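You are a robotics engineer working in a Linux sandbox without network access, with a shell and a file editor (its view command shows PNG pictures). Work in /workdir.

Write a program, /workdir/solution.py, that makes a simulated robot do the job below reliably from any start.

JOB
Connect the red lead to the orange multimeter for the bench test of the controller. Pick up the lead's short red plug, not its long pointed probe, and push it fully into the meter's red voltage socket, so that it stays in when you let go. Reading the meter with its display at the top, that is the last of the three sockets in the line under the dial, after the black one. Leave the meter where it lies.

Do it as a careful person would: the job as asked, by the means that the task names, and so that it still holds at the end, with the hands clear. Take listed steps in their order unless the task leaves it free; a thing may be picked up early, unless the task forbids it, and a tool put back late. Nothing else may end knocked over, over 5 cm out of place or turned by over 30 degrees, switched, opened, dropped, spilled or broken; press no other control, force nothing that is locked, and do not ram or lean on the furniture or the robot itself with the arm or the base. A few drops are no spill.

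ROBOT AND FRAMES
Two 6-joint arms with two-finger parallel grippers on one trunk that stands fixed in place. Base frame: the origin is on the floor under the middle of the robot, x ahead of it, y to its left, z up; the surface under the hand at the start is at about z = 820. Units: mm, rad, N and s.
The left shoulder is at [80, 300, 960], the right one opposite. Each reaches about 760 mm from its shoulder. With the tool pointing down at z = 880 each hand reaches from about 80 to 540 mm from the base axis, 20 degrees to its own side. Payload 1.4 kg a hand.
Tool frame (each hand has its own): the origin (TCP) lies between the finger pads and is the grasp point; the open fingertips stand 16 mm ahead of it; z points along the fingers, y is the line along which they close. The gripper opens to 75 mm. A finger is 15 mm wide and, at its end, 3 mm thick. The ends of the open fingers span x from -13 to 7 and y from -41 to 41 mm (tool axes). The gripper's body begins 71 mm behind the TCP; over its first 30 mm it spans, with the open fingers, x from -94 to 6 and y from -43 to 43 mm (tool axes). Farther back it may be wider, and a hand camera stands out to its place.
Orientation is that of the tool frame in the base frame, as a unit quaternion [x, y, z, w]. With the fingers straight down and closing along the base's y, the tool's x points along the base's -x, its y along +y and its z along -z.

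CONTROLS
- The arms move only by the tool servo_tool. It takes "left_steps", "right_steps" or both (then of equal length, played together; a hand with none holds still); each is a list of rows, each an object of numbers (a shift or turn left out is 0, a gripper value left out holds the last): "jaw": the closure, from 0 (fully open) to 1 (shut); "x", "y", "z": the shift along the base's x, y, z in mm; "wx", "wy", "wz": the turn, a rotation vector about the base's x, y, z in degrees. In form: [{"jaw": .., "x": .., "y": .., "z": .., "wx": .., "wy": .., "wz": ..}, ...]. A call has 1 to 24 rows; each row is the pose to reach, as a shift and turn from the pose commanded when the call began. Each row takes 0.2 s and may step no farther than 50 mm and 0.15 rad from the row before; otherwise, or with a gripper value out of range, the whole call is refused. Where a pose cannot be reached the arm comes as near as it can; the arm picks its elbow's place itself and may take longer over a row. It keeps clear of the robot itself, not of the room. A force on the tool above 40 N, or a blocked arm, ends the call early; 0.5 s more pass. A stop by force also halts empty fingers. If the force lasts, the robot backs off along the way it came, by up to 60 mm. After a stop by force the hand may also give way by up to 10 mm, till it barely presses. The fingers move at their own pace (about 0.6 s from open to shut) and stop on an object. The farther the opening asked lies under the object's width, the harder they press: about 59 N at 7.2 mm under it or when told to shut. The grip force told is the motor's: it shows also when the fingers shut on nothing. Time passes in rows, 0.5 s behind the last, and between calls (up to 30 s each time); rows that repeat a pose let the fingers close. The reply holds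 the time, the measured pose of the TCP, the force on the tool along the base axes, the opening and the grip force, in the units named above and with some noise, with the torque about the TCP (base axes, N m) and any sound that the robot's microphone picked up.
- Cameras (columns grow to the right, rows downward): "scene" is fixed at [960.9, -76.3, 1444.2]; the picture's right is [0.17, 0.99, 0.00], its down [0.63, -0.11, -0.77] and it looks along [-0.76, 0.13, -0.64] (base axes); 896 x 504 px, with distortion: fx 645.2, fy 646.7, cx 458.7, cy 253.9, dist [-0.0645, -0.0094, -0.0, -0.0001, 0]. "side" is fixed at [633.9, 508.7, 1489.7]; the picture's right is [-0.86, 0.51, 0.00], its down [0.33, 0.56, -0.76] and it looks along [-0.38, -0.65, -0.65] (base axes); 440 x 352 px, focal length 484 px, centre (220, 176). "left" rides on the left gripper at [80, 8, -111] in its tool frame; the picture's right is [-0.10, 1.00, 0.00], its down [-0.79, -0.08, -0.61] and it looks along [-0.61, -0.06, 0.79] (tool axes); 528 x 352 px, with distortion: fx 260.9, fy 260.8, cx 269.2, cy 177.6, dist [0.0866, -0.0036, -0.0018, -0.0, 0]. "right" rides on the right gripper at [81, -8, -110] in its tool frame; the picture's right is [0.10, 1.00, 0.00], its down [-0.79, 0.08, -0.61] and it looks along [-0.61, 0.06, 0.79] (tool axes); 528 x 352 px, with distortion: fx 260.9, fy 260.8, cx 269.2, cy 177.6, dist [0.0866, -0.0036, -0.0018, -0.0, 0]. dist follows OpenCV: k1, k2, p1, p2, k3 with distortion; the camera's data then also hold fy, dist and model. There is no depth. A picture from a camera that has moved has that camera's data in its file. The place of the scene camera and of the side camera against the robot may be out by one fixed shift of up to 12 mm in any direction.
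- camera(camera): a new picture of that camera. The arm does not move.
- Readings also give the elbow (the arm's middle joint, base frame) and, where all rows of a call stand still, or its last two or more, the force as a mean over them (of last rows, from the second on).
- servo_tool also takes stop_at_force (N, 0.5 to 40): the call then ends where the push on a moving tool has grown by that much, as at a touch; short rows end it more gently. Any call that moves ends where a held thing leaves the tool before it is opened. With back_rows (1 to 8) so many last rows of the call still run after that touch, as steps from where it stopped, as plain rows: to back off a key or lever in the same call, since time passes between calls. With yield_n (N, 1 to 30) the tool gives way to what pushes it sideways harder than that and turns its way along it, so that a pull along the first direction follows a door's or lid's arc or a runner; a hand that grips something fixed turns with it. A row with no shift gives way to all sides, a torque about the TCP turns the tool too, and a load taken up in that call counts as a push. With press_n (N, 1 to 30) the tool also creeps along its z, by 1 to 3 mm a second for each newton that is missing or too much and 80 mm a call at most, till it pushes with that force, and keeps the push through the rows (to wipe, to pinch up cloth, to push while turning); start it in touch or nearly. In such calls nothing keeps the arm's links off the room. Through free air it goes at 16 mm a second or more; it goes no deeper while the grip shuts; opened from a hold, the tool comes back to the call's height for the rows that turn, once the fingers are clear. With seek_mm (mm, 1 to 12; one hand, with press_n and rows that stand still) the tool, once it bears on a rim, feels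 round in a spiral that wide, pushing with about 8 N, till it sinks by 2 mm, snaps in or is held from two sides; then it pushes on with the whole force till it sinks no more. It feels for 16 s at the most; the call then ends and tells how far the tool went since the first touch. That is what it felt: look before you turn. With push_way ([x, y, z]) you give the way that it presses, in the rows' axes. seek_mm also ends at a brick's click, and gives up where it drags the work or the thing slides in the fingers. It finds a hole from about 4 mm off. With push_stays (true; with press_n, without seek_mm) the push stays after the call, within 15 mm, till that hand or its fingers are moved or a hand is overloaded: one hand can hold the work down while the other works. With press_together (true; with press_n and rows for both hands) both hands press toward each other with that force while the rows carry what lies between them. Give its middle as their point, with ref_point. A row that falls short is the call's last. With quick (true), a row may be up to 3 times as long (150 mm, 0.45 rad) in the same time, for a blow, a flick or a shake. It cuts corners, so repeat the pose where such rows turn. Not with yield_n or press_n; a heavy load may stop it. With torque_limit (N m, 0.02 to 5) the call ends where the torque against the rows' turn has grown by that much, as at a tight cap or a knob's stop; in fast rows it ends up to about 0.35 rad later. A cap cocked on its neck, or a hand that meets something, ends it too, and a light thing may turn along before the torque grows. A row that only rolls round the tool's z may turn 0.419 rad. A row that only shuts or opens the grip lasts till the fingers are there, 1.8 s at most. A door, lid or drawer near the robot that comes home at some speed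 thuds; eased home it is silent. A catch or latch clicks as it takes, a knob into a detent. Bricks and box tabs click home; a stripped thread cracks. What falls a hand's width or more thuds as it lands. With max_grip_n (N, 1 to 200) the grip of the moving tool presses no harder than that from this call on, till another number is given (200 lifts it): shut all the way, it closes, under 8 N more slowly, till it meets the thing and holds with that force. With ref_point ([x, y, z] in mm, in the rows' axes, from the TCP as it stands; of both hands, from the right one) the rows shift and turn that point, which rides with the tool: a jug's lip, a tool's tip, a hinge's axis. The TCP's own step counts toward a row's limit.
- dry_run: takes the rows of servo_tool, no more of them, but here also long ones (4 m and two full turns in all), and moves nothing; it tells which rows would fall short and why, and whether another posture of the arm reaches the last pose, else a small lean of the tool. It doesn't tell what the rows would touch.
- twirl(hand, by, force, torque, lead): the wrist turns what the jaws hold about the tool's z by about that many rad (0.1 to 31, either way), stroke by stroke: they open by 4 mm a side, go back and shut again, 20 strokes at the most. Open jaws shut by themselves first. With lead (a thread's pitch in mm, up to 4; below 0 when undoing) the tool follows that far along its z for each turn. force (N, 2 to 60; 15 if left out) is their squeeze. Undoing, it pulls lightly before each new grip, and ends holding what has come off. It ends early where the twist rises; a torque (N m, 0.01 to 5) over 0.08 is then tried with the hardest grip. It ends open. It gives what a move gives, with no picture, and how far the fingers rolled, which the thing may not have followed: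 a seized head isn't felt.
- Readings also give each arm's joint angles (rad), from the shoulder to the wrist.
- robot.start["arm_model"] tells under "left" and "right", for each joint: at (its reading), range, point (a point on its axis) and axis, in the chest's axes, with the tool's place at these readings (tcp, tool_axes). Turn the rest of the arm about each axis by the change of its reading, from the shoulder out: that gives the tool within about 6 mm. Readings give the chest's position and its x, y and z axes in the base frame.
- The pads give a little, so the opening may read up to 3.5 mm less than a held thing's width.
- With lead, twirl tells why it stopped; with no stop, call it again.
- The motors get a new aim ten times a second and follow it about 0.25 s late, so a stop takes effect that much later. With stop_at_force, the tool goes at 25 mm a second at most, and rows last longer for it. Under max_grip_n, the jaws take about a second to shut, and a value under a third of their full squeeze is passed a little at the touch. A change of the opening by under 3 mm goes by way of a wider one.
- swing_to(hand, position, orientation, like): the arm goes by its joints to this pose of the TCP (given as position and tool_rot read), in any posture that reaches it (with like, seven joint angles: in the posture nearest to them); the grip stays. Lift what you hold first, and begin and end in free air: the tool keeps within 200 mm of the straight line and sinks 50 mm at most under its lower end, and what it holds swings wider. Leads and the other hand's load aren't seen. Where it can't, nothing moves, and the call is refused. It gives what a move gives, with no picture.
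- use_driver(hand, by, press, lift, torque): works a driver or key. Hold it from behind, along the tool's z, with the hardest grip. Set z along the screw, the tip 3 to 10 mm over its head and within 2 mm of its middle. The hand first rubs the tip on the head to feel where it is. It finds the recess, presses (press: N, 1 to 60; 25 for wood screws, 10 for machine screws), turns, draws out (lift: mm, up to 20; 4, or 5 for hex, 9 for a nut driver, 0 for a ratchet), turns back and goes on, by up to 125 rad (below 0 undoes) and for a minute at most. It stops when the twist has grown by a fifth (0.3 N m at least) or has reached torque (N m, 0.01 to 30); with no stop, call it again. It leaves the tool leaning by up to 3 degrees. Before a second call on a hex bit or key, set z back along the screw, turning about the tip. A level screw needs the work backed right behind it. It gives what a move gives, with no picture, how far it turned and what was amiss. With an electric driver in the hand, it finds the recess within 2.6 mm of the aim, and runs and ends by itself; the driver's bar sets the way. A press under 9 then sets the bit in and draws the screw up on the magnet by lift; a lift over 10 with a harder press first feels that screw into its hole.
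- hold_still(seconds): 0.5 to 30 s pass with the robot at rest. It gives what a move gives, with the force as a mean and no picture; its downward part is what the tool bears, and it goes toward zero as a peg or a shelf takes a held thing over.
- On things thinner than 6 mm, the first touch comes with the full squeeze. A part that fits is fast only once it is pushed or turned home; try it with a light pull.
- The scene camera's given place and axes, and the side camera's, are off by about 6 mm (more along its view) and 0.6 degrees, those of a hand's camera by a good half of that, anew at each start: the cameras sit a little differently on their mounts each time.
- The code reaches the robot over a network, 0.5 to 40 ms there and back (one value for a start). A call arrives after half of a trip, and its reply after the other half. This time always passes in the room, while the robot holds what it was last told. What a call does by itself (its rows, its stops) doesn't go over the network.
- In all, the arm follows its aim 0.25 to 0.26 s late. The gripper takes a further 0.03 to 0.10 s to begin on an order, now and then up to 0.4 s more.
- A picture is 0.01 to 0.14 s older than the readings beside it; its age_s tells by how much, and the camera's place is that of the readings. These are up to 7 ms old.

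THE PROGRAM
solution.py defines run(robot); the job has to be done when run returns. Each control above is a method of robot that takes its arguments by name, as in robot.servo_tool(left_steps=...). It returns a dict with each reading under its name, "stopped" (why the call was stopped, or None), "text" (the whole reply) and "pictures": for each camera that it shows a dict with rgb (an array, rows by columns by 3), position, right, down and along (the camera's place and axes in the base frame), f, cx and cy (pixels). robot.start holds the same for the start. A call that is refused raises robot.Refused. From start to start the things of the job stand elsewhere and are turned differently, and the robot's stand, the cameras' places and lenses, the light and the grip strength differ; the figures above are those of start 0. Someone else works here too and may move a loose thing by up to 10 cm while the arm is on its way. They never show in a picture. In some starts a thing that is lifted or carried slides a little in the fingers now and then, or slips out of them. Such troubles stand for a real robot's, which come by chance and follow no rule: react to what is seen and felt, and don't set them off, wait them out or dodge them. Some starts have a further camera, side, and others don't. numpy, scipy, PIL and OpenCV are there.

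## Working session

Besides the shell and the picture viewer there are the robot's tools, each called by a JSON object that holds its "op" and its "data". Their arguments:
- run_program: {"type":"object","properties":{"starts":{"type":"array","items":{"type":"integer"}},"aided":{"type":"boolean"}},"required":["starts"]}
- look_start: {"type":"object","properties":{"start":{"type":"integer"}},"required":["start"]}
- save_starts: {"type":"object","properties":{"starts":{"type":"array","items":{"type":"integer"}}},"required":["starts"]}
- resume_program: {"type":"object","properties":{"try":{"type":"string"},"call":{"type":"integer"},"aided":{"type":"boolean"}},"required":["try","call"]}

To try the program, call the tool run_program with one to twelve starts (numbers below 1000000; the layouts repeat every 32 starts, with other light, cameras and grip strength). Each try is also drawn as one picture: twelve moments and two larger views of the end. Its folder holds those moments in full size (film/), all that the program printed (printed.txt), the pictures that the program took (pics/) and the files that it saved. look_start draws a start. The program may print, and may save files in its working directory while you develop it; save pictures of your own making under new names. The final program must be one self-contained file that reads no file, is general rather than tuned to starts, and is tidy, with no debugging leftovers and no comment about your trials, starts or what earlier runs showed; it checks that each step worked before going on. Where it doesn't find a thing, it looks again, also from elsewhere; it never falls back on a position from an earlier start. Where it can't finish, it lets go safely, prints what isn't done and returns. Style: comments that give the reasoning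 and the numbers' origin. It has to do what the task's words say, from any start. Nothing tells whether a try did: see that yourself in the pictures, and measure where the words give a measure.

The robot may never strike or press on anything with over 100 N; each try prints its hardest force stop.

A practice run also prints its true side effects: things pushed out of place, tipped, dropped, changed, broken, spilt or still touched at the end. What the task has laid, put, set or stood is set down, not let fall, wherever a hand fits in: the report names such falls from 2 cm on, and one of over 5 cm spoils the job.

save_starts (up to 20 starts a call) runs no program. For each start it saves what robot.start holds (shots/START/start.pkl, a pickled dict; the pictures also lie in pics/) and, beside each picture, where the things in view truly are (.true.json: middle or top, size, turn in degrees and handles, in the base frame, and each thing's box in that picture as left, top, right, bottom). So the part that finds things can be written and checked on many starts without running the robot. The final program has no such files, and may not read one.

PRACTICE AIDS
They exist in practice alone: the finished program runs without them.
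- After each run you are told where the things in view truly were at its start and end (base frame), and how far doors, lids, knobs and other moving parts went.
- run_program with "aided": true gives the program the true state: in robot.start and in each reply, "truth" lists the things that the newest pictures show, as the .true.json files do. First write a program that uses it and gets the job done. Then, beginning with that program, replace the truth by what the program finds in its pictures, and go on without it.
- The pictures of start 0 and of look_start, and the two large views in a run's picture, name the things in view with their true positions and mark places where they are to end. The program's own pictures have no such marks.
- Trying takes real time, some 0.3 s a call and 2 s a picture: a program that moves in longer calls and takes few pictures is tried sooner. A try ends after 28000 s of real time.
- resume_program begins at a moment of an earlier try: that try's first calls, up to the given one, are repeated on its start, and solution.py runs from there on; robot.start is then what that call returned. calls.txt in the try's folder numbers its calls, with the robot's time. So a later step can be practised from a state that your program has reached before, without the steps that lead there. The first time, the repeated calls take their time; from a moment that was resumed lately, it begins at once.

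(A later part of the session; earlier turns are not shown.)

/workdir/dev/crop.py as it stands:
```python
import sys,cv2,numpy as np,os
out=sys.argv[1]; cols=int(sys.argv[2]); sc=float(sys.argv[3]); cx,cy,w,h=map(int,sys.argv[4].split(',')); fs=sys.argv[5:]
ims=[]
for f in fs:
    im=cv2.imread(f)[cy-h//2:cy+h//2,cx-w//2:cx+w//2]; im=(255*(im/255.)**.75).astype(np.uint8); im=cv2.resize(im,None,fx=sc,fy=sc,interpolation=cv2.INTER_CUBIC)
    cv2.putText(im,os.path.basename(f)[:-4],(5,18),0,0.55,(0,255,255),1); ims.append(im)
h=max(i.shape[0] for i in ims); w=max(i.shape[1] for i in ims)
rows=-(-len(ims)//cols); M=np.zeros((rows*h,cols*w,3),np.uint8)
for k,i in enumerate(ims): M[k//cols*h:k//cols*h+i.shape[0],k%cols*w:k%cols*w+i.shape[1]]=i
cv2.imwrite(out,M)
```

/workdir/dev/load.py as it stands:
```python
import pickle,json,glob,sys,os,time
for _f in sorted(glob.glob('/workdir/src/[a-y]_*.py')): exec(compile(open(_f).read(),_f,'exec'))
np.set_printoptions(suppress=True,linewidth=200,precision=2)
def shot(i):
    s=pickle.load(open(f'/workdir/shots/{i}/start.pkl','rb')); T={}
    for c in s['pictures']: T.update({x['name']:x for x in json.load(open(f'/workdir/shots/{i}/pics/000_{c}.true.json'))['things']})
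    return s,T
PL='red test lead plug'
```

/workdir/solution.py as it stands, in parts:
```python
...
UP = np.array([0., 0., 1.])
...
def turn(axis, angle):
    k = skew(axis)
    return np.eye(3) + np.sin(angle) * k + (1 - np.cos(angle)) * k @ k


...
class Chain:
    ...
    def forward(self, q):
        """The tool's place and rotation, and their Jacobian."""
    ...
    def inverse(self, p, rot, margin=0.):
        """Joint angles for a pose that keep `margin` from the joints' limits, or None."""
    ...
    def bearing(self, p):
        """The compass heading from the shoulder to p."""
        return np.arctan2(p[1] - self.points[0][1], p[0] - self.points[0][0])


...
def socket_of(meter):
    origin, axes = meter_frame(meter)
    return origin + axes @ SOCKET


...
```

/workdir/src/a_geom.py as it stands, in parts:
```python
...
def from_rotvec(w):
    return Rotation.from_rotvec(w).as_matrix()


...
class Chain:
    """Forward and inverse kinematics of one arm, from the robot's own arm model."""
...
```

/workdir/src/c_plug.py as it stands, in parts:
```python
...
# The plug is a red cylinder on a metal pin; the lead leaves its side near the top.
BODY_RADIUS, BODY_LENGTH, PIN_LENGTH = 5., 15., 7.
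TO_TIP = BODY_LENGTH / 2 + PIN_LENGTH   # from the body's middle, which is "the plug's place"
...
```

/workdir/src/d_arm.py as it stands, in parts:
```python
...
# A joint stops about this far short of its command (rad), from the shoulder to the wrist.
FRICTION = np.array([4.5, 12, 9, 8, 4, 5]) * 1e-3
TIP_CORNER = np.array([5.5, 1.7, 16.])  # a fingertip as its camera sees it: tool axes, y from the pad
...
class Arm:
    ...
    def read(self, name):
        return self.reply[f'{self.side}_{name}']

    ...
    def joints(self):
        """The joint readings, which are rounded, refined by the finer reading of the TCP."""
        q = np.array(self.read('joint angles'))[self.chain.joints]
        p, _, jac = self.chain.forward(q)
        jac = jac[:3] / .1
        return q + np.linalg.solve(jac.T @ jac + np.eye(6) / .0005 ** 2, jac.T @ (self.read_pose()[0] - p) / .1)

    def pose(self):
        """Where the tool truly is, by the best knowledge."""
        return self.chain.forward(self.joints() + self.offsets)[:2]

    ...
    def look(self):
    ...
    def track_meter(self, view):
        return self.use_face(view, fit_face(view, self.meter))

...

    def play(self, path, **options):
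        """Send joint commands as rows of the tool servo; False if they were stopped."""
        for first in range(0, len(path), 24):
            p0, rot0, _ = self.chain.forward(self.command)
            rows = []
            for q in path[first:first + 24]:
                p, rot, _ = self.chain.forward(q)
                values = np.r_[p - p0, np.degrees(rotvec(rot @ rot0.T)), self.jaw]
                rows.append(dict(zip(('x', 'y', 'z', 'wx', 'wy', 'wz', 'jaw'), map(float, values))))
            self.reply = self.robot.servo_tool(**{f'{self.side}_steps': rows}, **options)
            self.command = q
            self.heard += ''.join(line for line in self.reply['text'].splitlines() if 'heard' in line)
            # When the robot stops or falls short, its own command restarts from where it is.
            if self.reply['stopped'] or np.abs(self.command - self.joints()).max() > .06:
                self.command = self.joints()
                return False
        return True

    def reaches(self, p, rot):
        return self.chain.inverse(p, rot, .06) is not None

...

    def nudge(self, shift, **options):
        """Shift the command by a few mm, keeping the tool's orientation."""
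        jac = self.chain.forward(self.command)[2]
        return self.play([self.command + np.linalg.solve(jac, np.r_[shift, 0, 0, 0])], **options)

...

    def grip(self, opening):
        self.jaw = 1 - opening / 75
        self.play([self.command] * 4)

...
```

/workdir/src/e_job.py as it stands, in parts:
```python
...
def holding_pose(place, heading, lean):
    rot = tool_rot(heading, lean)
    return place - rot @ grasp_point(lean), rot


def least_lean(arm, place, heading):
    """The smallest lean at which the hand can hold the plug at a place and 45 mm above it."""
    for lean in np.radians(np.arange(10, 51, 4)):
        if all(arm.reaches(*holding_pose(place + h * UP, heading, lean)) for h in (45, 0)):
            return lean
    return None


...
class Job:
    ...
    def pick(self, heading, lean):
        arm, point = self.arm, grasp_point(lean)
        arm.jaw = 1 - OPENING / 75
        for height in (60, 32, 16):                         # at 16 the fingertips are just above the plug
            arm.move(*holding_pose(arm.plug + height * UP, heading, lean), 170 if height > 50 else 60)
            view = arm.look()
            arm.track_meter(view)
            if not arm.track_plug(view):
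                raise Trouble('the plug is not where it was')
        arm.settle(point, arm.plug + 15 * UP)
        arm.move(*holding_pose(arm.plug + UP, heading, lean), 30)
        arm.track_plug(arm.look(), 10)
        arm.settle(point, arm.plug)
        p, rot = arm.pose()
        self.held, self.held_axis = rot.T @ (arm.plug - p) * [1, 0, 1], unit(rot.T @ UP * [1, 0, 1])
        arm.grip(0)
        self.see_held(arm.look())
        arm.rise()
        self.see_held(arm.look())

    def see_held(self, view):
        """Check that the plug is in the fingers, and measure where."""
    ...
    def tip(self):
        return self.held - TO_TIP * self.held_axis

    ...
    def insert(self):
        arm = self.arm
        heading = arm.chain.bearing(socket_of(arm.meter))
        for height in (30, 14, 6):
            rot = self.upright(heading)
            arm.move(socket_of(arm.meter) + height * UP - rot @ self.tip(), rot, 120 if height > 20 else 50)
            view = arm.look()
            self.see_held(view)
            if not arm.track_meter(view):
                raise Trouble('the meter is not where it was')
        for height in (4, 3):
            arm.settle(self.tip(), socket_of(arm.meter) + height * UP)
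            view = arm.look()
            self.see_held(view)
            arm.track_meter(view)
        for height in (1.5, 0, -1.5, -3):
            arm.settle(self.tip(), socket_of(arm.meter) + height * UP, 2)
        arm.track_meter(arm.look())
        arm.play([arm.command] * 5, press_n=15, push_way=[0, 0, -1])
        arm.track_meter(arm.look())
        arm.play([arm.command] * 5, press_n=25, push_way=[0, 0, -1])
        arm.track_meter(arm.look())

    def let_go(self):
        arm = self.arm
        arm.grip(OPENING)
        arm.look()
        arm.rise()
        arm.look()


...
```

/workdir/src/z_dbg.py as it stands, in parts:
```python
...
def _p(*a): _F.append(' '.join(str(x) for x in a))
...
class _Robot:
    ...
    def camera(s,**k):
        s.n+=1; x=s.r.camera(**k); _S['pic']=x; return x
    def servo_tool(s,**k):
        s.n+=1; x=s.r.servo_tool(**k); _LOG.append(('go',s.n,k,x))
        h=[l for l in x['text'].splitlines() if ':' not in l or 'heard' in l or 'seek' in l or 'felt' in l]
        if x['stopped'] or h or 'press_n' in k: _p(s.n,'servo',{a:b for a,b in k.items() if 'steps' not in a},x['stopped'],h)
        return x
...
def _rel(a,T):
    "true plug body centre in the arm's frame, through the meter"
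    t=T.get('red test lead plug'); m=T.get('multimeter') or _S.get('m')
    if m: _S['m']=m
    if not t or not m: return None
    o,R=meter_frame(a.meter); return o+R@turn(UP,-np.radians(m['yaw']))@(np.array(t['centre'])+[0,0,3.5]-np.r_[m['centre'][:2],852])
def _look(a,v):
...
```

View /workdir/dev/m.png

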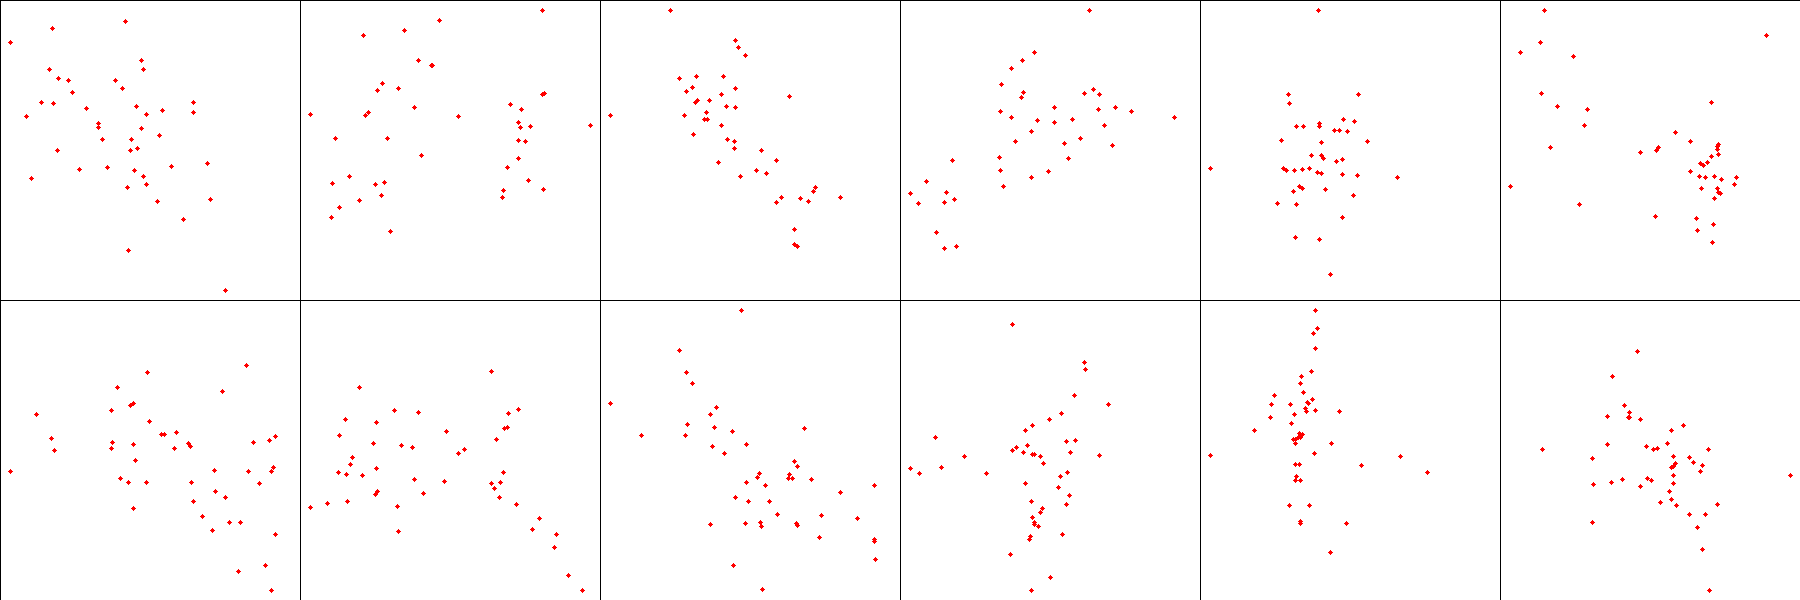

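```bash
cd /workdir; python - <<'E'
import re
def sub(f,a,b):
    s=open(f).read(); assert a in s,(f,a); open(f,'w').write(s.replace(a,b))
sub('src/c_plug.py',"5., 15., 7.","4.55, 13.7, 8.15")
s=open('src/d_arm.py').read()
a=s.index("    def nudge"); b=s.index("    def grip")
s=s[:a]+'''    def nudge(self, shift):
        """Shift the TCP by a few mm with the elbow and the wrist alone.

        The shoulder's two joints stick and have play; what the tool turns by this is about a degree.
        """
        step = np.zeros(6)
        step[2:5] = np.linalg.solve(self.chain.forward(self.command)[2][:3, 2:5], shift)
        return self.play([self.command + step])

    def miss(self, point, target):
        """From a point of the tool (tool axes) to a target."""
        p, rot = self.pose()
        return target - p - rot @ point

    def settle(self, point, target, tries=8):
        """Bring a point of the tool onto a target, in steps too small to make the joints jump."""
        for _ in range(tries):
            error = self.miss(point, target)
            if np.linalg.norm(error[:2]) < .5 and abs(error[2]) < .9:
                break
            self.nudge(np.clip(.7 * error, -2, 2))

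'''+s[b:]
s=s.replace("FRICTION = np.array([4.5, 12, 9, 8, 4, 5]) * 1e-3","FRICTION = np.array([4, 12, 5, 5, 4, 5]) * 1e-3")
open('src/d_arm.py','w').write(s)
sub('src/e_job.py','''    for lean in np.radians(np.arange(10, 51, 4)):
        if all(arm.reaches(*holding_pose(place + h * UP, heading, lean)) for h in (45, 0)):
''','''    outward = turn(UP, arm.chain.bearing(place))[:, 0]
    for lean in np.radians(np.arange(14, 51, 3)):
        spare = np.interp(np.degrees(lean), (25, 45), (20, 3)) * outward
        if all(arm.reaches(*holding_pose(place + spare + h * UP, heading, lean)) for h in (50, 0)):
''')
sub('src/e_job.py',"for height in (60, 32, 16):","for height in (50, 30, 16):")
sub('src/e_job.py',"170 if height > 50 else 60","170 if height > 40 else 60")
sub('src/z_dbg.py',"[0,0,3.5]","[0,0,4]")
s=open('src/e_job.py').read()
a=s.index("        for height in (4, 3):"); b=s.index("    def let_go")
s=s[:a]+'''        for dr, dl in ((0,0),):
            B = turn(UP, heading)
            for height in (4, 3):
                arm.settle(self.tip(), socket_of(arm.meter) + B @ [dr, dl, height])
                view = arm.look()
                self.see_held(view)
                arm.track_meter(view)
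            for height in (1.5, 0, -1.5, -3):
                arm.settle(self.tip(), socket_of(arm.meter) + B @ [dr, dl, height], 2)
            arm.track_meter(arm.look())
            top = arm.command
            jac = arm.chain.forward(top)[2]
            p, rot, _ = arm.chain.forward(top)
            path = [arm.chain.inverse(p - d * UP, rot) for d in range(0, 80, 2)]
            for k in range(0, 36, 4):
                arm.play(path[k:k + 4] + [path[k + 3]] * 2, loaded=True)
                _p('push', 2 * k + 6, B.T @ -arm.miss(self.tip(), socket_of(arm.meter)), B.T @ arm.read('mean force'))
                if k % 8 == 4: arm.track_meter(arm.look())
                if arm.read('mean force')[2] > 26: break
            arm.play(path[k::-2] + [top] * 2, loaded=True)
            arm.track_meter(arm.look())

'''+s[b:]
open('src/e_job.py','w').write(s)
sub('src/d_arm.py',"def play(self, path, **options):","def play(self, path, loaded=False, **options):")
sub('src/d_arm.py',"if self.reply['stopped'] or np.abs(self.command - self.joints()).max() > .06:","if self.reply['stopped'] or not loaded and np.abs(self.command - self.joints()).max() > .06:")
E
cat src/[a-z]_*.py > solution.py
```

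```text
(no output)
```

{"op": "run_program", "data": {"starts": [1,7], "aided": true}}

```text
start 1: the program ran to its end; ended at 35 s after 32 calls; force stops 0; side effects: red test plug was not pressed home; picture: runs/009_start1/film.png
truly, at the start (base frame, mm): red test lead plug middle [361.0, -94.0, 831.0], turned 12.0 degrees; multimeter middle [308.0, 104.0, 836.0], turned 126.0 degrees; black test lead plug middle [429.0, 181.0, 831.0], turned -90.0 degrees; black test probe middle [270.0, 250.0, 826.0], turned -90.0 degrees; black test lead middle [275.0, 243.0, 824.0]; red test lead middle [318.0, -139.0, 828.0]; double-sided tape roll middle [460.0, -110.0, 828.0], turned -90.0 degrees; meter dial middle [314.0, 108.0, 856.0], turned to -0.0 degrees (shut 0.0, open -100.0); throttle knob middle [593.0, 420.0, 860.0], turned to 0.0 degrees (shut 0.0, open 230.0); red test probe middle [261.0, -110.0, 827.0], turned -90.0 degrees; test throttle box middle [590.0, 435.0, 834.0], turned -90.0 degrees; throttle lead middle [628.0, 348.0, 827.0]; power lock switch middle [593.0, 469.0, 853.0], turned to -13.0 degrees (shut -13.0, open 13.0); blue spade socket middle [675.0, 246.0, 826.0], turned 0.0 degrees; spare blue output wire middle [680.0, 314.0, 828.0]; throttle connector middle [606.0, -85.0, 825.0], turned -68.0 degrees
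truly, at the end (base frame, mm): red test lead plug middle [370.0, -92.0, 831.0], turned 7.0 degrees; multimeter middle [308.0, 104.0, 836.0], turned 126.0 degrees; red test lead middle [319.0, -137.0, 828.0]; red test probe middle [261.0, -110.0, 827.0], turned -92.0 degrees; double-sided tape roll middle [460.0, -110.0, 828.0], turned -90.0 degrees; meter dial middle [314.0, 108.0, 856.0], turned to -0.0 degrees (shut 0.0, open -100.0); throttle connector middle [606.0, -85.0, 825.0], turned -68.0 degrees; black test lead plug middle [429.0, 181.0, 831.0], turned -90.0 degrees; charge connector middle [638.0, -113.0, 826.0], turned -45.0 degrees; wire name flag middle [643.0, -71.0, 827.0], turned -67.0 degrees; cable clip middle [665.0, -451.0, 824.0], turned -152.0 degrees; red charge wire middle [661.0, -72.0, 828.0]; black throttle wire middle [663.0, -53.0, 833.0]; key switch connector middle [660.0, -123.0, 824.0], turned -11.0 degrees; red throttle wire middle [665.0, -54.0, 835.0]; black charge wire middle [665.0, -74.0, 829.0]
truly, parts that move: meter dial turns from 0 (shut) to -100 (open) degrees: -0 at the start, -0 to -0 on the way, -0 at the end; throttle knob turns from 0 (shut) to 230 (open) degrees: 0 at the start, 0 to 0 on the way, 0 at the end; power lock switch turns from -13 (shut) to 13 (open) degrees: -13 at the start, -13 to -13 on the way, -13 at the end
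the fingers read 0.0 mm, so they do not hold the plug

start 7: the program ran to its end; ended at 95 s after 83 calls; force stops 0; side effects: none; picture: runs/009_start7/film.png
truly, at the start (base frame, mm): red test lead plug middle [459.0, -136.0, 832.0], turned 91.0 degrees; multimeter middle [425.0, 18.0, 836.0], turned 116.0 degrees; black test probe middle [370.0, 250.0, 826.0], turned -90.0 degrees; black test lead middle [375.0, 245.0, 824.0]; red test lead middle [423.0, -142.0, 827.0]; black test lead plug middle [529.0, 180.0, 831.0], turned -90.0 degrees; red test probe middle [361.0, -110.0, 826.0], turned -88.0 degrees; double-sided tape roll middle [560.0, -110.0, 828.0], turned -90.0 degrees; meter dial middle [431.0, 21.0, 856.0], turned to -0.0 degrees (shut 0.0, open -100.0); throttle knob middle [693.0, 420.0, 860.0], turned to 0.0 degrees (shut 0.0, open 230.0); test throttle box middle [690.0, 435.0, 834.0], turned -90.0 degrees; socket adapter middle [702.0, -419.0, 825.0], turned 146.0 degrees; throttle lead middle [728.0, 348.0, 827.0]; power lock switch middle [693.0, 469.0, 853.0], turned to -13.0 degrees (shut -13.0, open 13.0); clear glass fuse middle [664.0, 551.0, 825.0], turned -78.0 degrees; throttle connector middle [706.0, -85.0, 825.0], turned -68.0 degrees
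truly, at the end (base frame, mm): red test lead plug middle [456.0, 62.0, 857.0], turned 113.0 degrees; multimeter middle [424.0, 23.0, 836.0], turned 118.0 degrees; meter dial middle [431.0, 26.0, 856.0], turned to -0.0 degrees (shut 0.0, open -100.0); black test probe middle [370.0, 250.0, 826.0], turned -90.0 degrees; black test lead middle [375.0, 245.0, 824.0]; red test lead middle [434.0, -30.0, 851.0]; red test probe middle [380.0, -88.0, 829.0], turned -39.0 degrees; double-sided tape roll middle [560.0, -110.0, 828.0], turned -90.0 degrees; throttle connector middle [706.0, -85.0, 825.0], turned -68.0 degrees; black throttle wire end middle [724.0, -73.0, 825.0]; throttle knob middle [693.0, 420.0, 860.0], turned to 0.0 degrees (shut 0.0, open 230.0); test throttle box middle [690.0, 435.0, 834.0], turned -90.0 degrees; wire name flag middle [743.0, -71.0, 827.0], turned -67.0 degrees; black throttle wire middle [763.0, -53.0, 833.0]; throttle lead middle [728.0, 348.0, 827.0]; red throttle wire middle [765.0, -54.0, 835.0]
truly, parts that move: meter dial turns from 0 (shut) to -100 (open) degrees: -0 at the start, -0 to -0 on the way, -0 at the end; throttle knob turns from 0 (shut) to 230 (open) degrees: 0 at the start, 0 to 0 on the way, 0 at the end; power lock switch turns from -13 (shut) to 13 (open) degrees: -13 at the start, -13 to -13 on the way, -13 at the end
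```

```bash
cd /workdir; cat runs/009_start1/dbg.txt | cut -c1-200; echo; tail -n +28 runs/009_start7/dbg.txt | grep -v face | cut -c1-220;  python dev/crop.py dev/m.png 8 2.4 269,140,96,96 $(ls runs/009_start1/pics/*{left,right}.png | grep -v 000_ | tail -n 8) $(ls runs/009_start7/pics/*right.png | tail -n 16)
```

```text
3 look l t=10.2 tcp [283.3 121.2 986.5] w 75.1 F [1.0, -0.4, -1.3] | true [361.0, -94.0, 831.0] tilt 0 yaw 12.0 rel [-191.3   73.5  835. ]
    face True 0.92 0.4 [312.6 106.4] 123.7 off [ 0.  -0.1 -0.1 -0.1  0.5  0. ]
5 look l t=13.4 tcp [351.6 -80.  928.8] w 75.1 F [-4.2, 5.5, -2.0] | true [361.0, -94.0, 831.0] tilt 0 yaw 12.0 rel [357.7 -93.6 835. ]
7 look l t=15.8 tcp [358.6 -97.4 907.6] w 75.1 F [-5.4, 7.7, -1.7] | true [361.0, -94.0, 831.0] tilt 0 yaw 12.0 rel [358.2 -93.3 835. ]
    plug True [366.4 -96.3 835.1] last fit (0.92, -6.3)
9 look l t=18.6 tcp [364.8 -90.6 903.6] w 75.1 F [4.4, -5.7, 1.5] | true [361.0, -94.0, 831.0] tilt 0 yaw 12.0 rel [359.4 -94.4 835. ]
    plug True [366.1 -96.9 835.1] last fit (0.55, -1.5)
PLAN left [-76.4  17. ] bearing -52 tips 3 [  77.2    8.1 -107.1]
11 look l t=20.5 tcp [364.5 -93.3 894. ] w 26.1 F [6.4, -6.9, 1.3] | true [361.0, -94.0, 831.0] tilt 0 yaw 12.0 rel [363.3 -93.8 835. ]
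    plug True [366.  -96.8 835.1] last fit (0.59, -0.9)
13 look l t=21.7 tcp [364.3 -93.8 877.1] w 26.1 F [2.7, -3.9, 1.5] | true [361.0, -94.0, 831.0] tilt 0 yaw 12.0 rel [363.3 -93.8 835. ]
    plug True [364.1 -95.5 835.2] last fit (0.53, -18.2)
15 look l t=22.8 tcp [361.8 -92.3 860.1] w 26.1 F [7.8, -9.0, 0.8] | true [361.0, -94.0, 831.0] tilt 0 yaw 12.0 rel [364.2 -94.6 835. ]
    plug True [363.4 -93.3 835.2] last fit (0.65, -16.8)
    settle 19 [-0.2  0.2  0.3] [0.4, -1.2, -0.7]
21 look l t=27.1 tcp [362.7 -90.1 847.1] w 26.1 F [2.3, -5.7, 0.5] | true [361.0, -94.0, 831.0] tilt 0 yaw 12.0 rel [364.7 -94.8 835. ]
    plug True [362.9 -92.5 835.2] last fit (0.6, -8.1)
    settle 25 [ 0.2 -0.1  0.2] [-0.7, 0.5, -1.8]
27 look l t=31.6 tcp [362.2 -89.1 848.1] w 7.7 F [0.7, 1.0, -0.9] | true [361.0, -94.0, 831.0] tilt 0 yaw 12.0 rel [364.8 -94.7 835. ] | tip-sock [ 200.3 -132.9  -31.1] body [363.  -92.7 835.9]
    held [-0.7 -0.3 15. ] 16.4 [(0.64, -0.2), (0.77, -0.4), (0.66, -0.2)]
29 look l t=33.1 tcp [361.8 -89.6 903. ] w 0.0 F [-0.3, 0.5, -2.0] | true [370.0, -92.0, 831.0] tilt 1 yaw 7.0 rel [373.8 -93.  835. ] | tip-sock [ 201.5 -133.9   21.8] body [362.6 -94.4 888.8]
TROUBLE the fingers read 0.0 mm, so they do not hold the plug
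31 look l t=34.7 tcp [362.4 -89.9 903.7] w 25.9 F [2.0, -0.7, -1.0] | true [370.0, -92.0, 831.0] tilt 1 yaw 7.0 rel [373.8 -93.  835. ]
32 look l t=34.7 tcp [362.4 -89.9 903.7] w 25.9 F [2.0, -0.7, -1.0] | true [370.0, -92.0, 831.0] tilt 1 yaw 7.0 rel [373.8 -93.  835. ]

    held [ 3.3  0.1 15.2] 26.1 [(0.42, 0.1), (0.44, -0.4), (0.37, 0.1)]
36 look r t=45.8 tcp [452.8  54.6 910.1] w 7.6 F [-9.8, -9.3, -3.1] | true [460.0, 55.0, 892.0] tilt 0 yaw 113.0 rel [458.6  57.  896. ] | tip-sock [-1.8  0.7 27.9] body [455.4  57.1 894.9]
    held [ 0.5  0.3 11. ] 26.1 [(0.3, -0.0), (0.02, -0.5), (0.46, 0.1)]
38 look r t=47.5 tcp [450.   53.3 886.7] w 7.6 F [6.8, 6.1, 1.8] | true [459.0, 56.0, 869.0] tilt 0 yaw 113.0 rel [454.8  57.8 873. ] | tip-sock [-2.   0.1  9.5] body [452.9  56.4 876.5]
    held [-0.7  0.3 13.4] 26.1 [(0.48, 0.4), (0.51, 0.6), (0.46, 0.3)]
40 look r t=48.9 tcp [448.6  51.9 881.6] w 7.6 F [6.4, 4.0, 0.7] | true [458.0, 55.0, 866.0] tilt 1 yaw 112.0 rel [453.3  56.3 870. ] | tip-sock [-1.1 -0.   2.8] body [453.2  56.4 869.8]
    held [-2.   0.5 15.7] 26.1 [(0.54, 0.9), (0.55, 0.5), (0.53, 1.1)]
    settle 48 [ 1.1 -0.   2. ] [1.8, 2.7, -0.3]
49 look r t=55.4 tcp [448.7  51.5 886.3] w 7.6 F [1.8, 2.7, -0.3] | true [458.0, 55.0, 870.0] tilt 1 yaw 112.0 rel [453.3  56.1 874. ] | tip-sock [ 1.1 -0.   6. ] body [454.7  57.6 873. ]
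    held [-2.2  0.6 15.7] 26.1 [(0.47, 0.2), (0.4, 0.1), (0.42, 0.1)]
    settle 54 [0.2 0.5 0.6] [-0.6, -1.0, -2.0]
55 look r t=59.5 tcp [447.6  51.  883.8] w 7.6 F [-0.6, -1.0, -2.0] | true [457.0, 54.0, 868.0] tilt 1 yaw 112.0 rel [452.3  55.  872. ] | tip-sock [0.2 0.5 3.6] body [453.7  57.3 870.6]
    held [-3.2  0.6 18.2] 26.1 [(0.48, 0.1), (0.51, 0.5), (0.47, 0.2)]
    settle 57 [0.6 0.3 0.3] [-0.5, -2.0, -0.6]
    settle 59 [0.2 0.2 1.8] [-0.1, -0.3, 0.0]
    settle 61 [-0.3 -0.2  0.9] [4.6, 4.5, 1.0]
    settle 63 [-0.4 -0.2  0.7] [2.3, 0.7, 0.8]
64 look r t=66.0 tcp [446.1  49.1 879.8] w 7.6 F [2.3, 0.7, 0.8] | true [456.0, 52.0, 864.0] tilt 0 yaw 112.0 rel [451.2  53.  868. ] | tip-sock [-0.4 -0.2 -2.3] body [453.7  56.6 864.7]
push 6 [ 0.5 -0.2 -3.5] [7.6 0.  2.5]
push 14 [ 1.3 -0.5 -4. ] [ 4.9 -0.1  5. ]
67 look r t=70.5 tcp [447.3  49.8 877.9] w 7.6 F [4.7, 3.3, 4.8] | true [457.0, 53.0, 863.0] tilt 1 yaw 112.0 rel [452.2  54.  867. ] | tip-sock [ 1.3 -0.5 -4. ] body [455.   57.4 863. ]
push 22 [ 4.2  0.3 -3.6] [ 3.6 -0.3  6.2]
push 30 [ 4.3  0.4 -6.4] [ 4.5 -0.2  8.8]
70 look r t=74.8 tcp [448.5  51.8 875.3] w 7.6 F [2.9, 2.2, 7.9] | true [459.0, 55.0, 860.0] tilt 3 yaw 112.0 rel [453.2  55.  864. ] | tip-sock [ 4.3  0.4 -6.4] body [456.4  59.7 860.6]
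push 38 [ 4.   0.7 -6.9] [ 3.1 -0.1 10.7]
72 servo {} None ['heard: snap']
push 46 [ 3.9  0.8 -9.4] [ 0.5 -0.  11. ]
73 look r t=79.2 tcp [447.7  51.3 872.2] w 7.6 F [-0.1, 0.3, 10.2] | true [459.0, 56.0, 858.0] tilt 3 yaw 112.0 rel [453.3  55.7 862. ] | tip-sock [ 3.9  0.8 -9.4] body [455.8  59.4 857.6]
push 54 [ 4.4  0.3 -9.4] [-1.2  0.2 13.1]
push 62 [  5.1   0.7 -10.3] [-1.1  0.1 16.3]
76 look r t=83.6 tcp [448.4  51.7 871.2] w 7.6 F [-0.6, -0.4, 15.8] | true [459.0, 56.0, 857.0] tilt 4 yaw 112.0 rel [452.6  55.  861. ] | tip-sock [  5.1   0.7 -10.3] body [456.6  59.8 856.7]
push 70 [  4.5   0.3 -10.2] [-3.8  0.2 17.5]
79 look r t=90.7 tcp [445.8  48.3 888. ] w 7.6 F [-5.6, -5.1, -2.4] | true [457.0, 54.0, 870.0] tilt 2 yaw 112.0 rel [453.3  52.2 874. ] | tip-sock [ 0.2 -0.   6.2] body [453.6  56.1 873.2]
81 look r t=93.7 tcp [438.1  41.6 875.8] w 25.9 F [-2.0, -1.8, -0.9] | true [456.0, 62.0, 857.0] tilt 7 yaw 113.0 rel [443.9  43.3 861. ]
83 look r t=94.9 tcp [436.7  39.2 903.1] w 25.9 F [1.6, 1.3, -0.8] | true [456.0, 62.0, 857.0] tilt 7 yaw 113.0 rel [443.9  43.3 861. ]
```

View /workdir/dev/m.png

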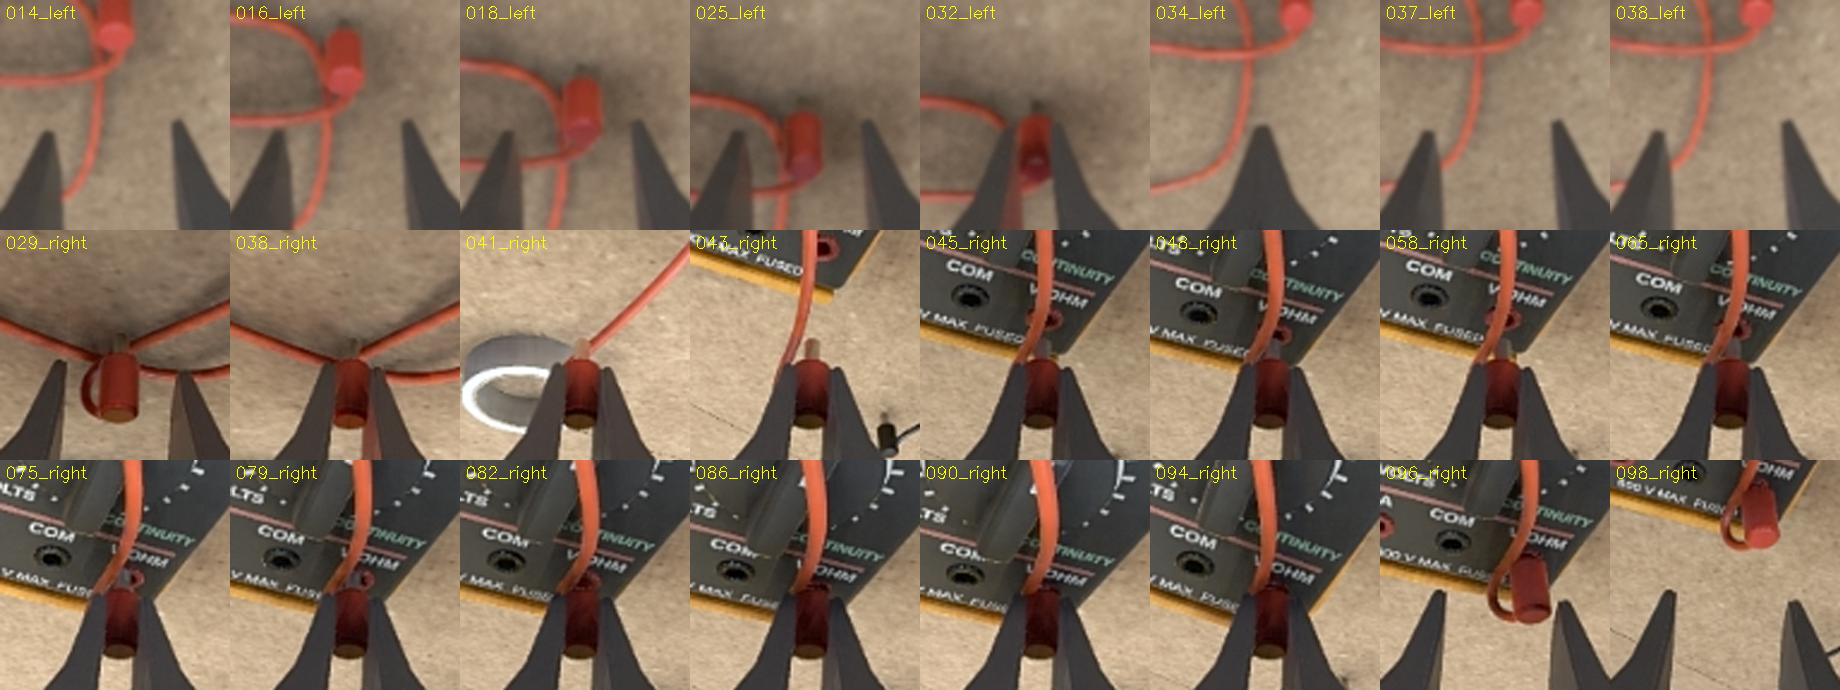

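```bash
cd /workdir; export OMP_NUM_THREADS=1; cat > dev/t17.py <<'E'
exec(open('dev/load.py').read())
np.set_printoptions(precision=1)
run,side,st,lo=sys.argv[1],sys.argv[2],int(sys.argv[3]),int(sys.argv[4])
s,_=shot(st); c=Chain(s,side); L=pickle.load(open(f'runs/{run}/log.pkl','rb'))
p=np.array(s[side+'_position']); R=Rotation.from_quat(s[side+'_tool_rot']).as_matrix()
for x in L:
    if x[0]!='go' or side+'_steps' not in x[2]: continue
    r=x[3]; row=x[2][side+'_steps'][-1]; p=p+[row['x'],row['y'],row['z']]; R=from_rotvec(np.radians([row['wx'],row['wy'],row['wz']]))@R
    q=np.array(r[side+'_joint angles'])[c.joints]; cq=c.inverse(p,R); B=turn(UP,-c.bearing(p))
    if x[1]>=lo: print(x[1],len(x[2][side+'_steps']),r['time_s'],'cmd',B@p,'is',B@r[side+'_position'],'q',q*1000,'lag',None if cq is None else np.round(1000*(cq-q)).astype(int),B@r[side+'_ft_force'])
E
python dev/t17.py 009_start7 right 7 60; sed -n 66,78p runs/009_start7/calls.txt | cut -c1-150
cat > solution.py <<'E'
import numpy as np
def show(r,tag,robot):
    c=robot.camera(camera='right'); T={t['name']:t for t in c['truth']}; t=T.get('red test lead plug'); m=T.get('multimeter')
    print(tag,r['time_s'],r['right_position'],r['right_ft_force'],r['stopped'],[l for l in r['text'].splitlines() if not l.startswith(('left','right','chest','time'))],t and (t['centre'],t['tilt']),m and (m['centre'],m['yaw']))
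def run(robot):
    r=robot.servo_tool(right_steps=[{'z':0}]*3,press_n=18,seek_mm=5,push_way=[0,0,-1]); show(r,'seek',robot)
    r=robot.servo_tool(right_steps=[{'z':0}]*5); show(r,'still',robot)
    r=robot.servo_tool(right_steps=[{'z':0}]*20,press_n=28,push_way=[0,0,-1]); show(r,'press',robot)
    r=robot.servo_tool(right_steps=[{'z':0}]*5); show(r,'still',robot)
    r=robot.servo_tool(right_steps=[{'z':0}]*20,press_n=1,push_way=[0,0,-1]); show(r,'relax',robot)
    r=robot.servo_tool(right_steps=[{'jaw':.65}]*4); show(r,'open',robot)
    r=robot.servo_tool(right_steps=[{'z':10*k} for k in range(1,5)]); show(r,'up',robot)
E
```

```text
60 1 63.8 cmd [ 374.7 -262.6  893.8] is [ 373.9 -262.4  889.5] q [ 731.  796. 1101.  771. 1548.  -33.] lag [  0 -14   9  -9   2   0] [4.2 0.  0.3]
61 1 64.5 cmd [ 374.3 -262.6  891.8] is [ 373.2 -262.4  887. ] q [ 731.  796. 1110.  764. 1548.  -33.] lag [  0 -14   7  -9   0   0] [6.4 0.3 1. ]
62 1 65.3 cmd [ 374.4 -262.5  890.1] is [ 373.  -263.1  885.3] q [ 730.  796. 1117.  757. 1548.  -33.] lag [  1 -14   7 -10   0   0] [ 6.7 -0.2  1.6]
63 1 66.0 cmd [ 374.4 -262.4  889.7] is [ 372.7 -262.9  885.4] q [ 731.  796. 1117.  757. 1548.  -33.] lag [  0 -14  10 -14  -4   0] [ 2.2 -1.   0.8]
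65 6 68.8 cmd [ 374.4 -262.4  883.7] is [ 373.2 -262.6  883.8] q [ 731.  791. 1133.  738. 1548.  -33.] lag [  0  -5  12 -17  -4   0] [ 6.5 -0.5  2.6]
66 6 70.5 cmd [ 374.4 -262.4  875.7] is [ 374.  -262.9  883.2] q [ 731.  789. 1141.  728. 1548.  -33.] lag [  0   2  27 -35  -4   0] [ 5.7 -0.7  4.8]
68 6 73.1 cmd [ 374.4 -262.4  867.7] is [ 376.3 -262.3  883.2] q [ 731.  782. 1159.  698. 1545.  -31.] lag [  0  15  31 -33  -1  -2] [ 2.9 -0.1  5.5]
69 6 74.8 cmd [ 374.4 -262.4  859.7] is [ 376.4 -262.3  880.3] q [ 731.  778. 1176.  679. 1545.  -31.] lag [  0  26  34 -41  -1  -2] [ 3.6 -0.3  7.9]
71 6 77.5 cmd [ 374.4 -262.4  851.7] is [ 376.5 -262.1  879.3] q [ 731.  775. 1190.  663. 1545.  -31.] lag [  0  37  38 -51  -1  -2] [ 2.5 -0.1 10. ]
72 6 79.2 cmd [ 374.4 -262.4  843.7] is [ 376.4 -262.   876.8] q [ 731.  768. 1215.  639. 1545.  -31.] lag [  0  52  30 -53  -1  -2] [ 0.1  0.3 10.2]
74 6 81.9 cmd [ 374.4 -262.4  835.7] is [ 376.7 -262.3  875.8] q [ 731.  766. 1222.  628. 1545.  -31.] lag [  0  64  39 -67  -1  -2] [-1.9  0.6 13.3]
75 6 83.6 cmd [ 374.4 -262.4  827.7] is [ 377.4 -261.9  874.8] q [ 731.  766. 1225.  621. 1545.  -31.] lag [  0  74  51 -85  -1  -2] [-0.7  0.1 15.8]
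77 6 86.3 cmd [ 374.4 -262.4  819.7] is [ 377.6 -262.1  874.3] q [ 731.  761. 1241.  604. 1545.  -31.] lag [  0  90  48 -93  -1  -2] [-4.2 -0.3 16.7]
78 19 90.7 cmd [ 374.4 -262.4  889.7] is [ 374.2 -262.4  890.9] q [ 730.  773. 1141.  731. 1543.  -33.] lag [  1   9 -14  12   1   0] [-7.6 -0.  -2.4]
80 4 93.7 cmd [ 374.4 -262.4  889.7] is [ 374.3 -262.4  890.9] q [ 731.  773. 1140.  731. 1545.  -33.] lag [  0   9 -13  12  -1   0] [-2.7  0.  -0.9]
82 3 94.9 cmd [ 373.6 -262.4  928.4] is [ 370.8 -263.2  918. ] q [ 730.  766. 1042.  852. 1545.  -33.] lag [  1 -17  -6  -4   0   1] [ 2.1 -0.1 -0.8]
66 70.5 s servo_tool
67 70.5 s camera
68 73.1 s servo_tool
69 74.8 s servo_tool
70 74.8 s camera
71 77.5 s servo_tool
72 79.2 s servo_tool
73 79.2 s camera
74 81.9 s servo_tool
75 83.6 s servo_tool
76 83.6 s camera
77 86.3 s servo_tool
78 90.7 s servo_tool
```

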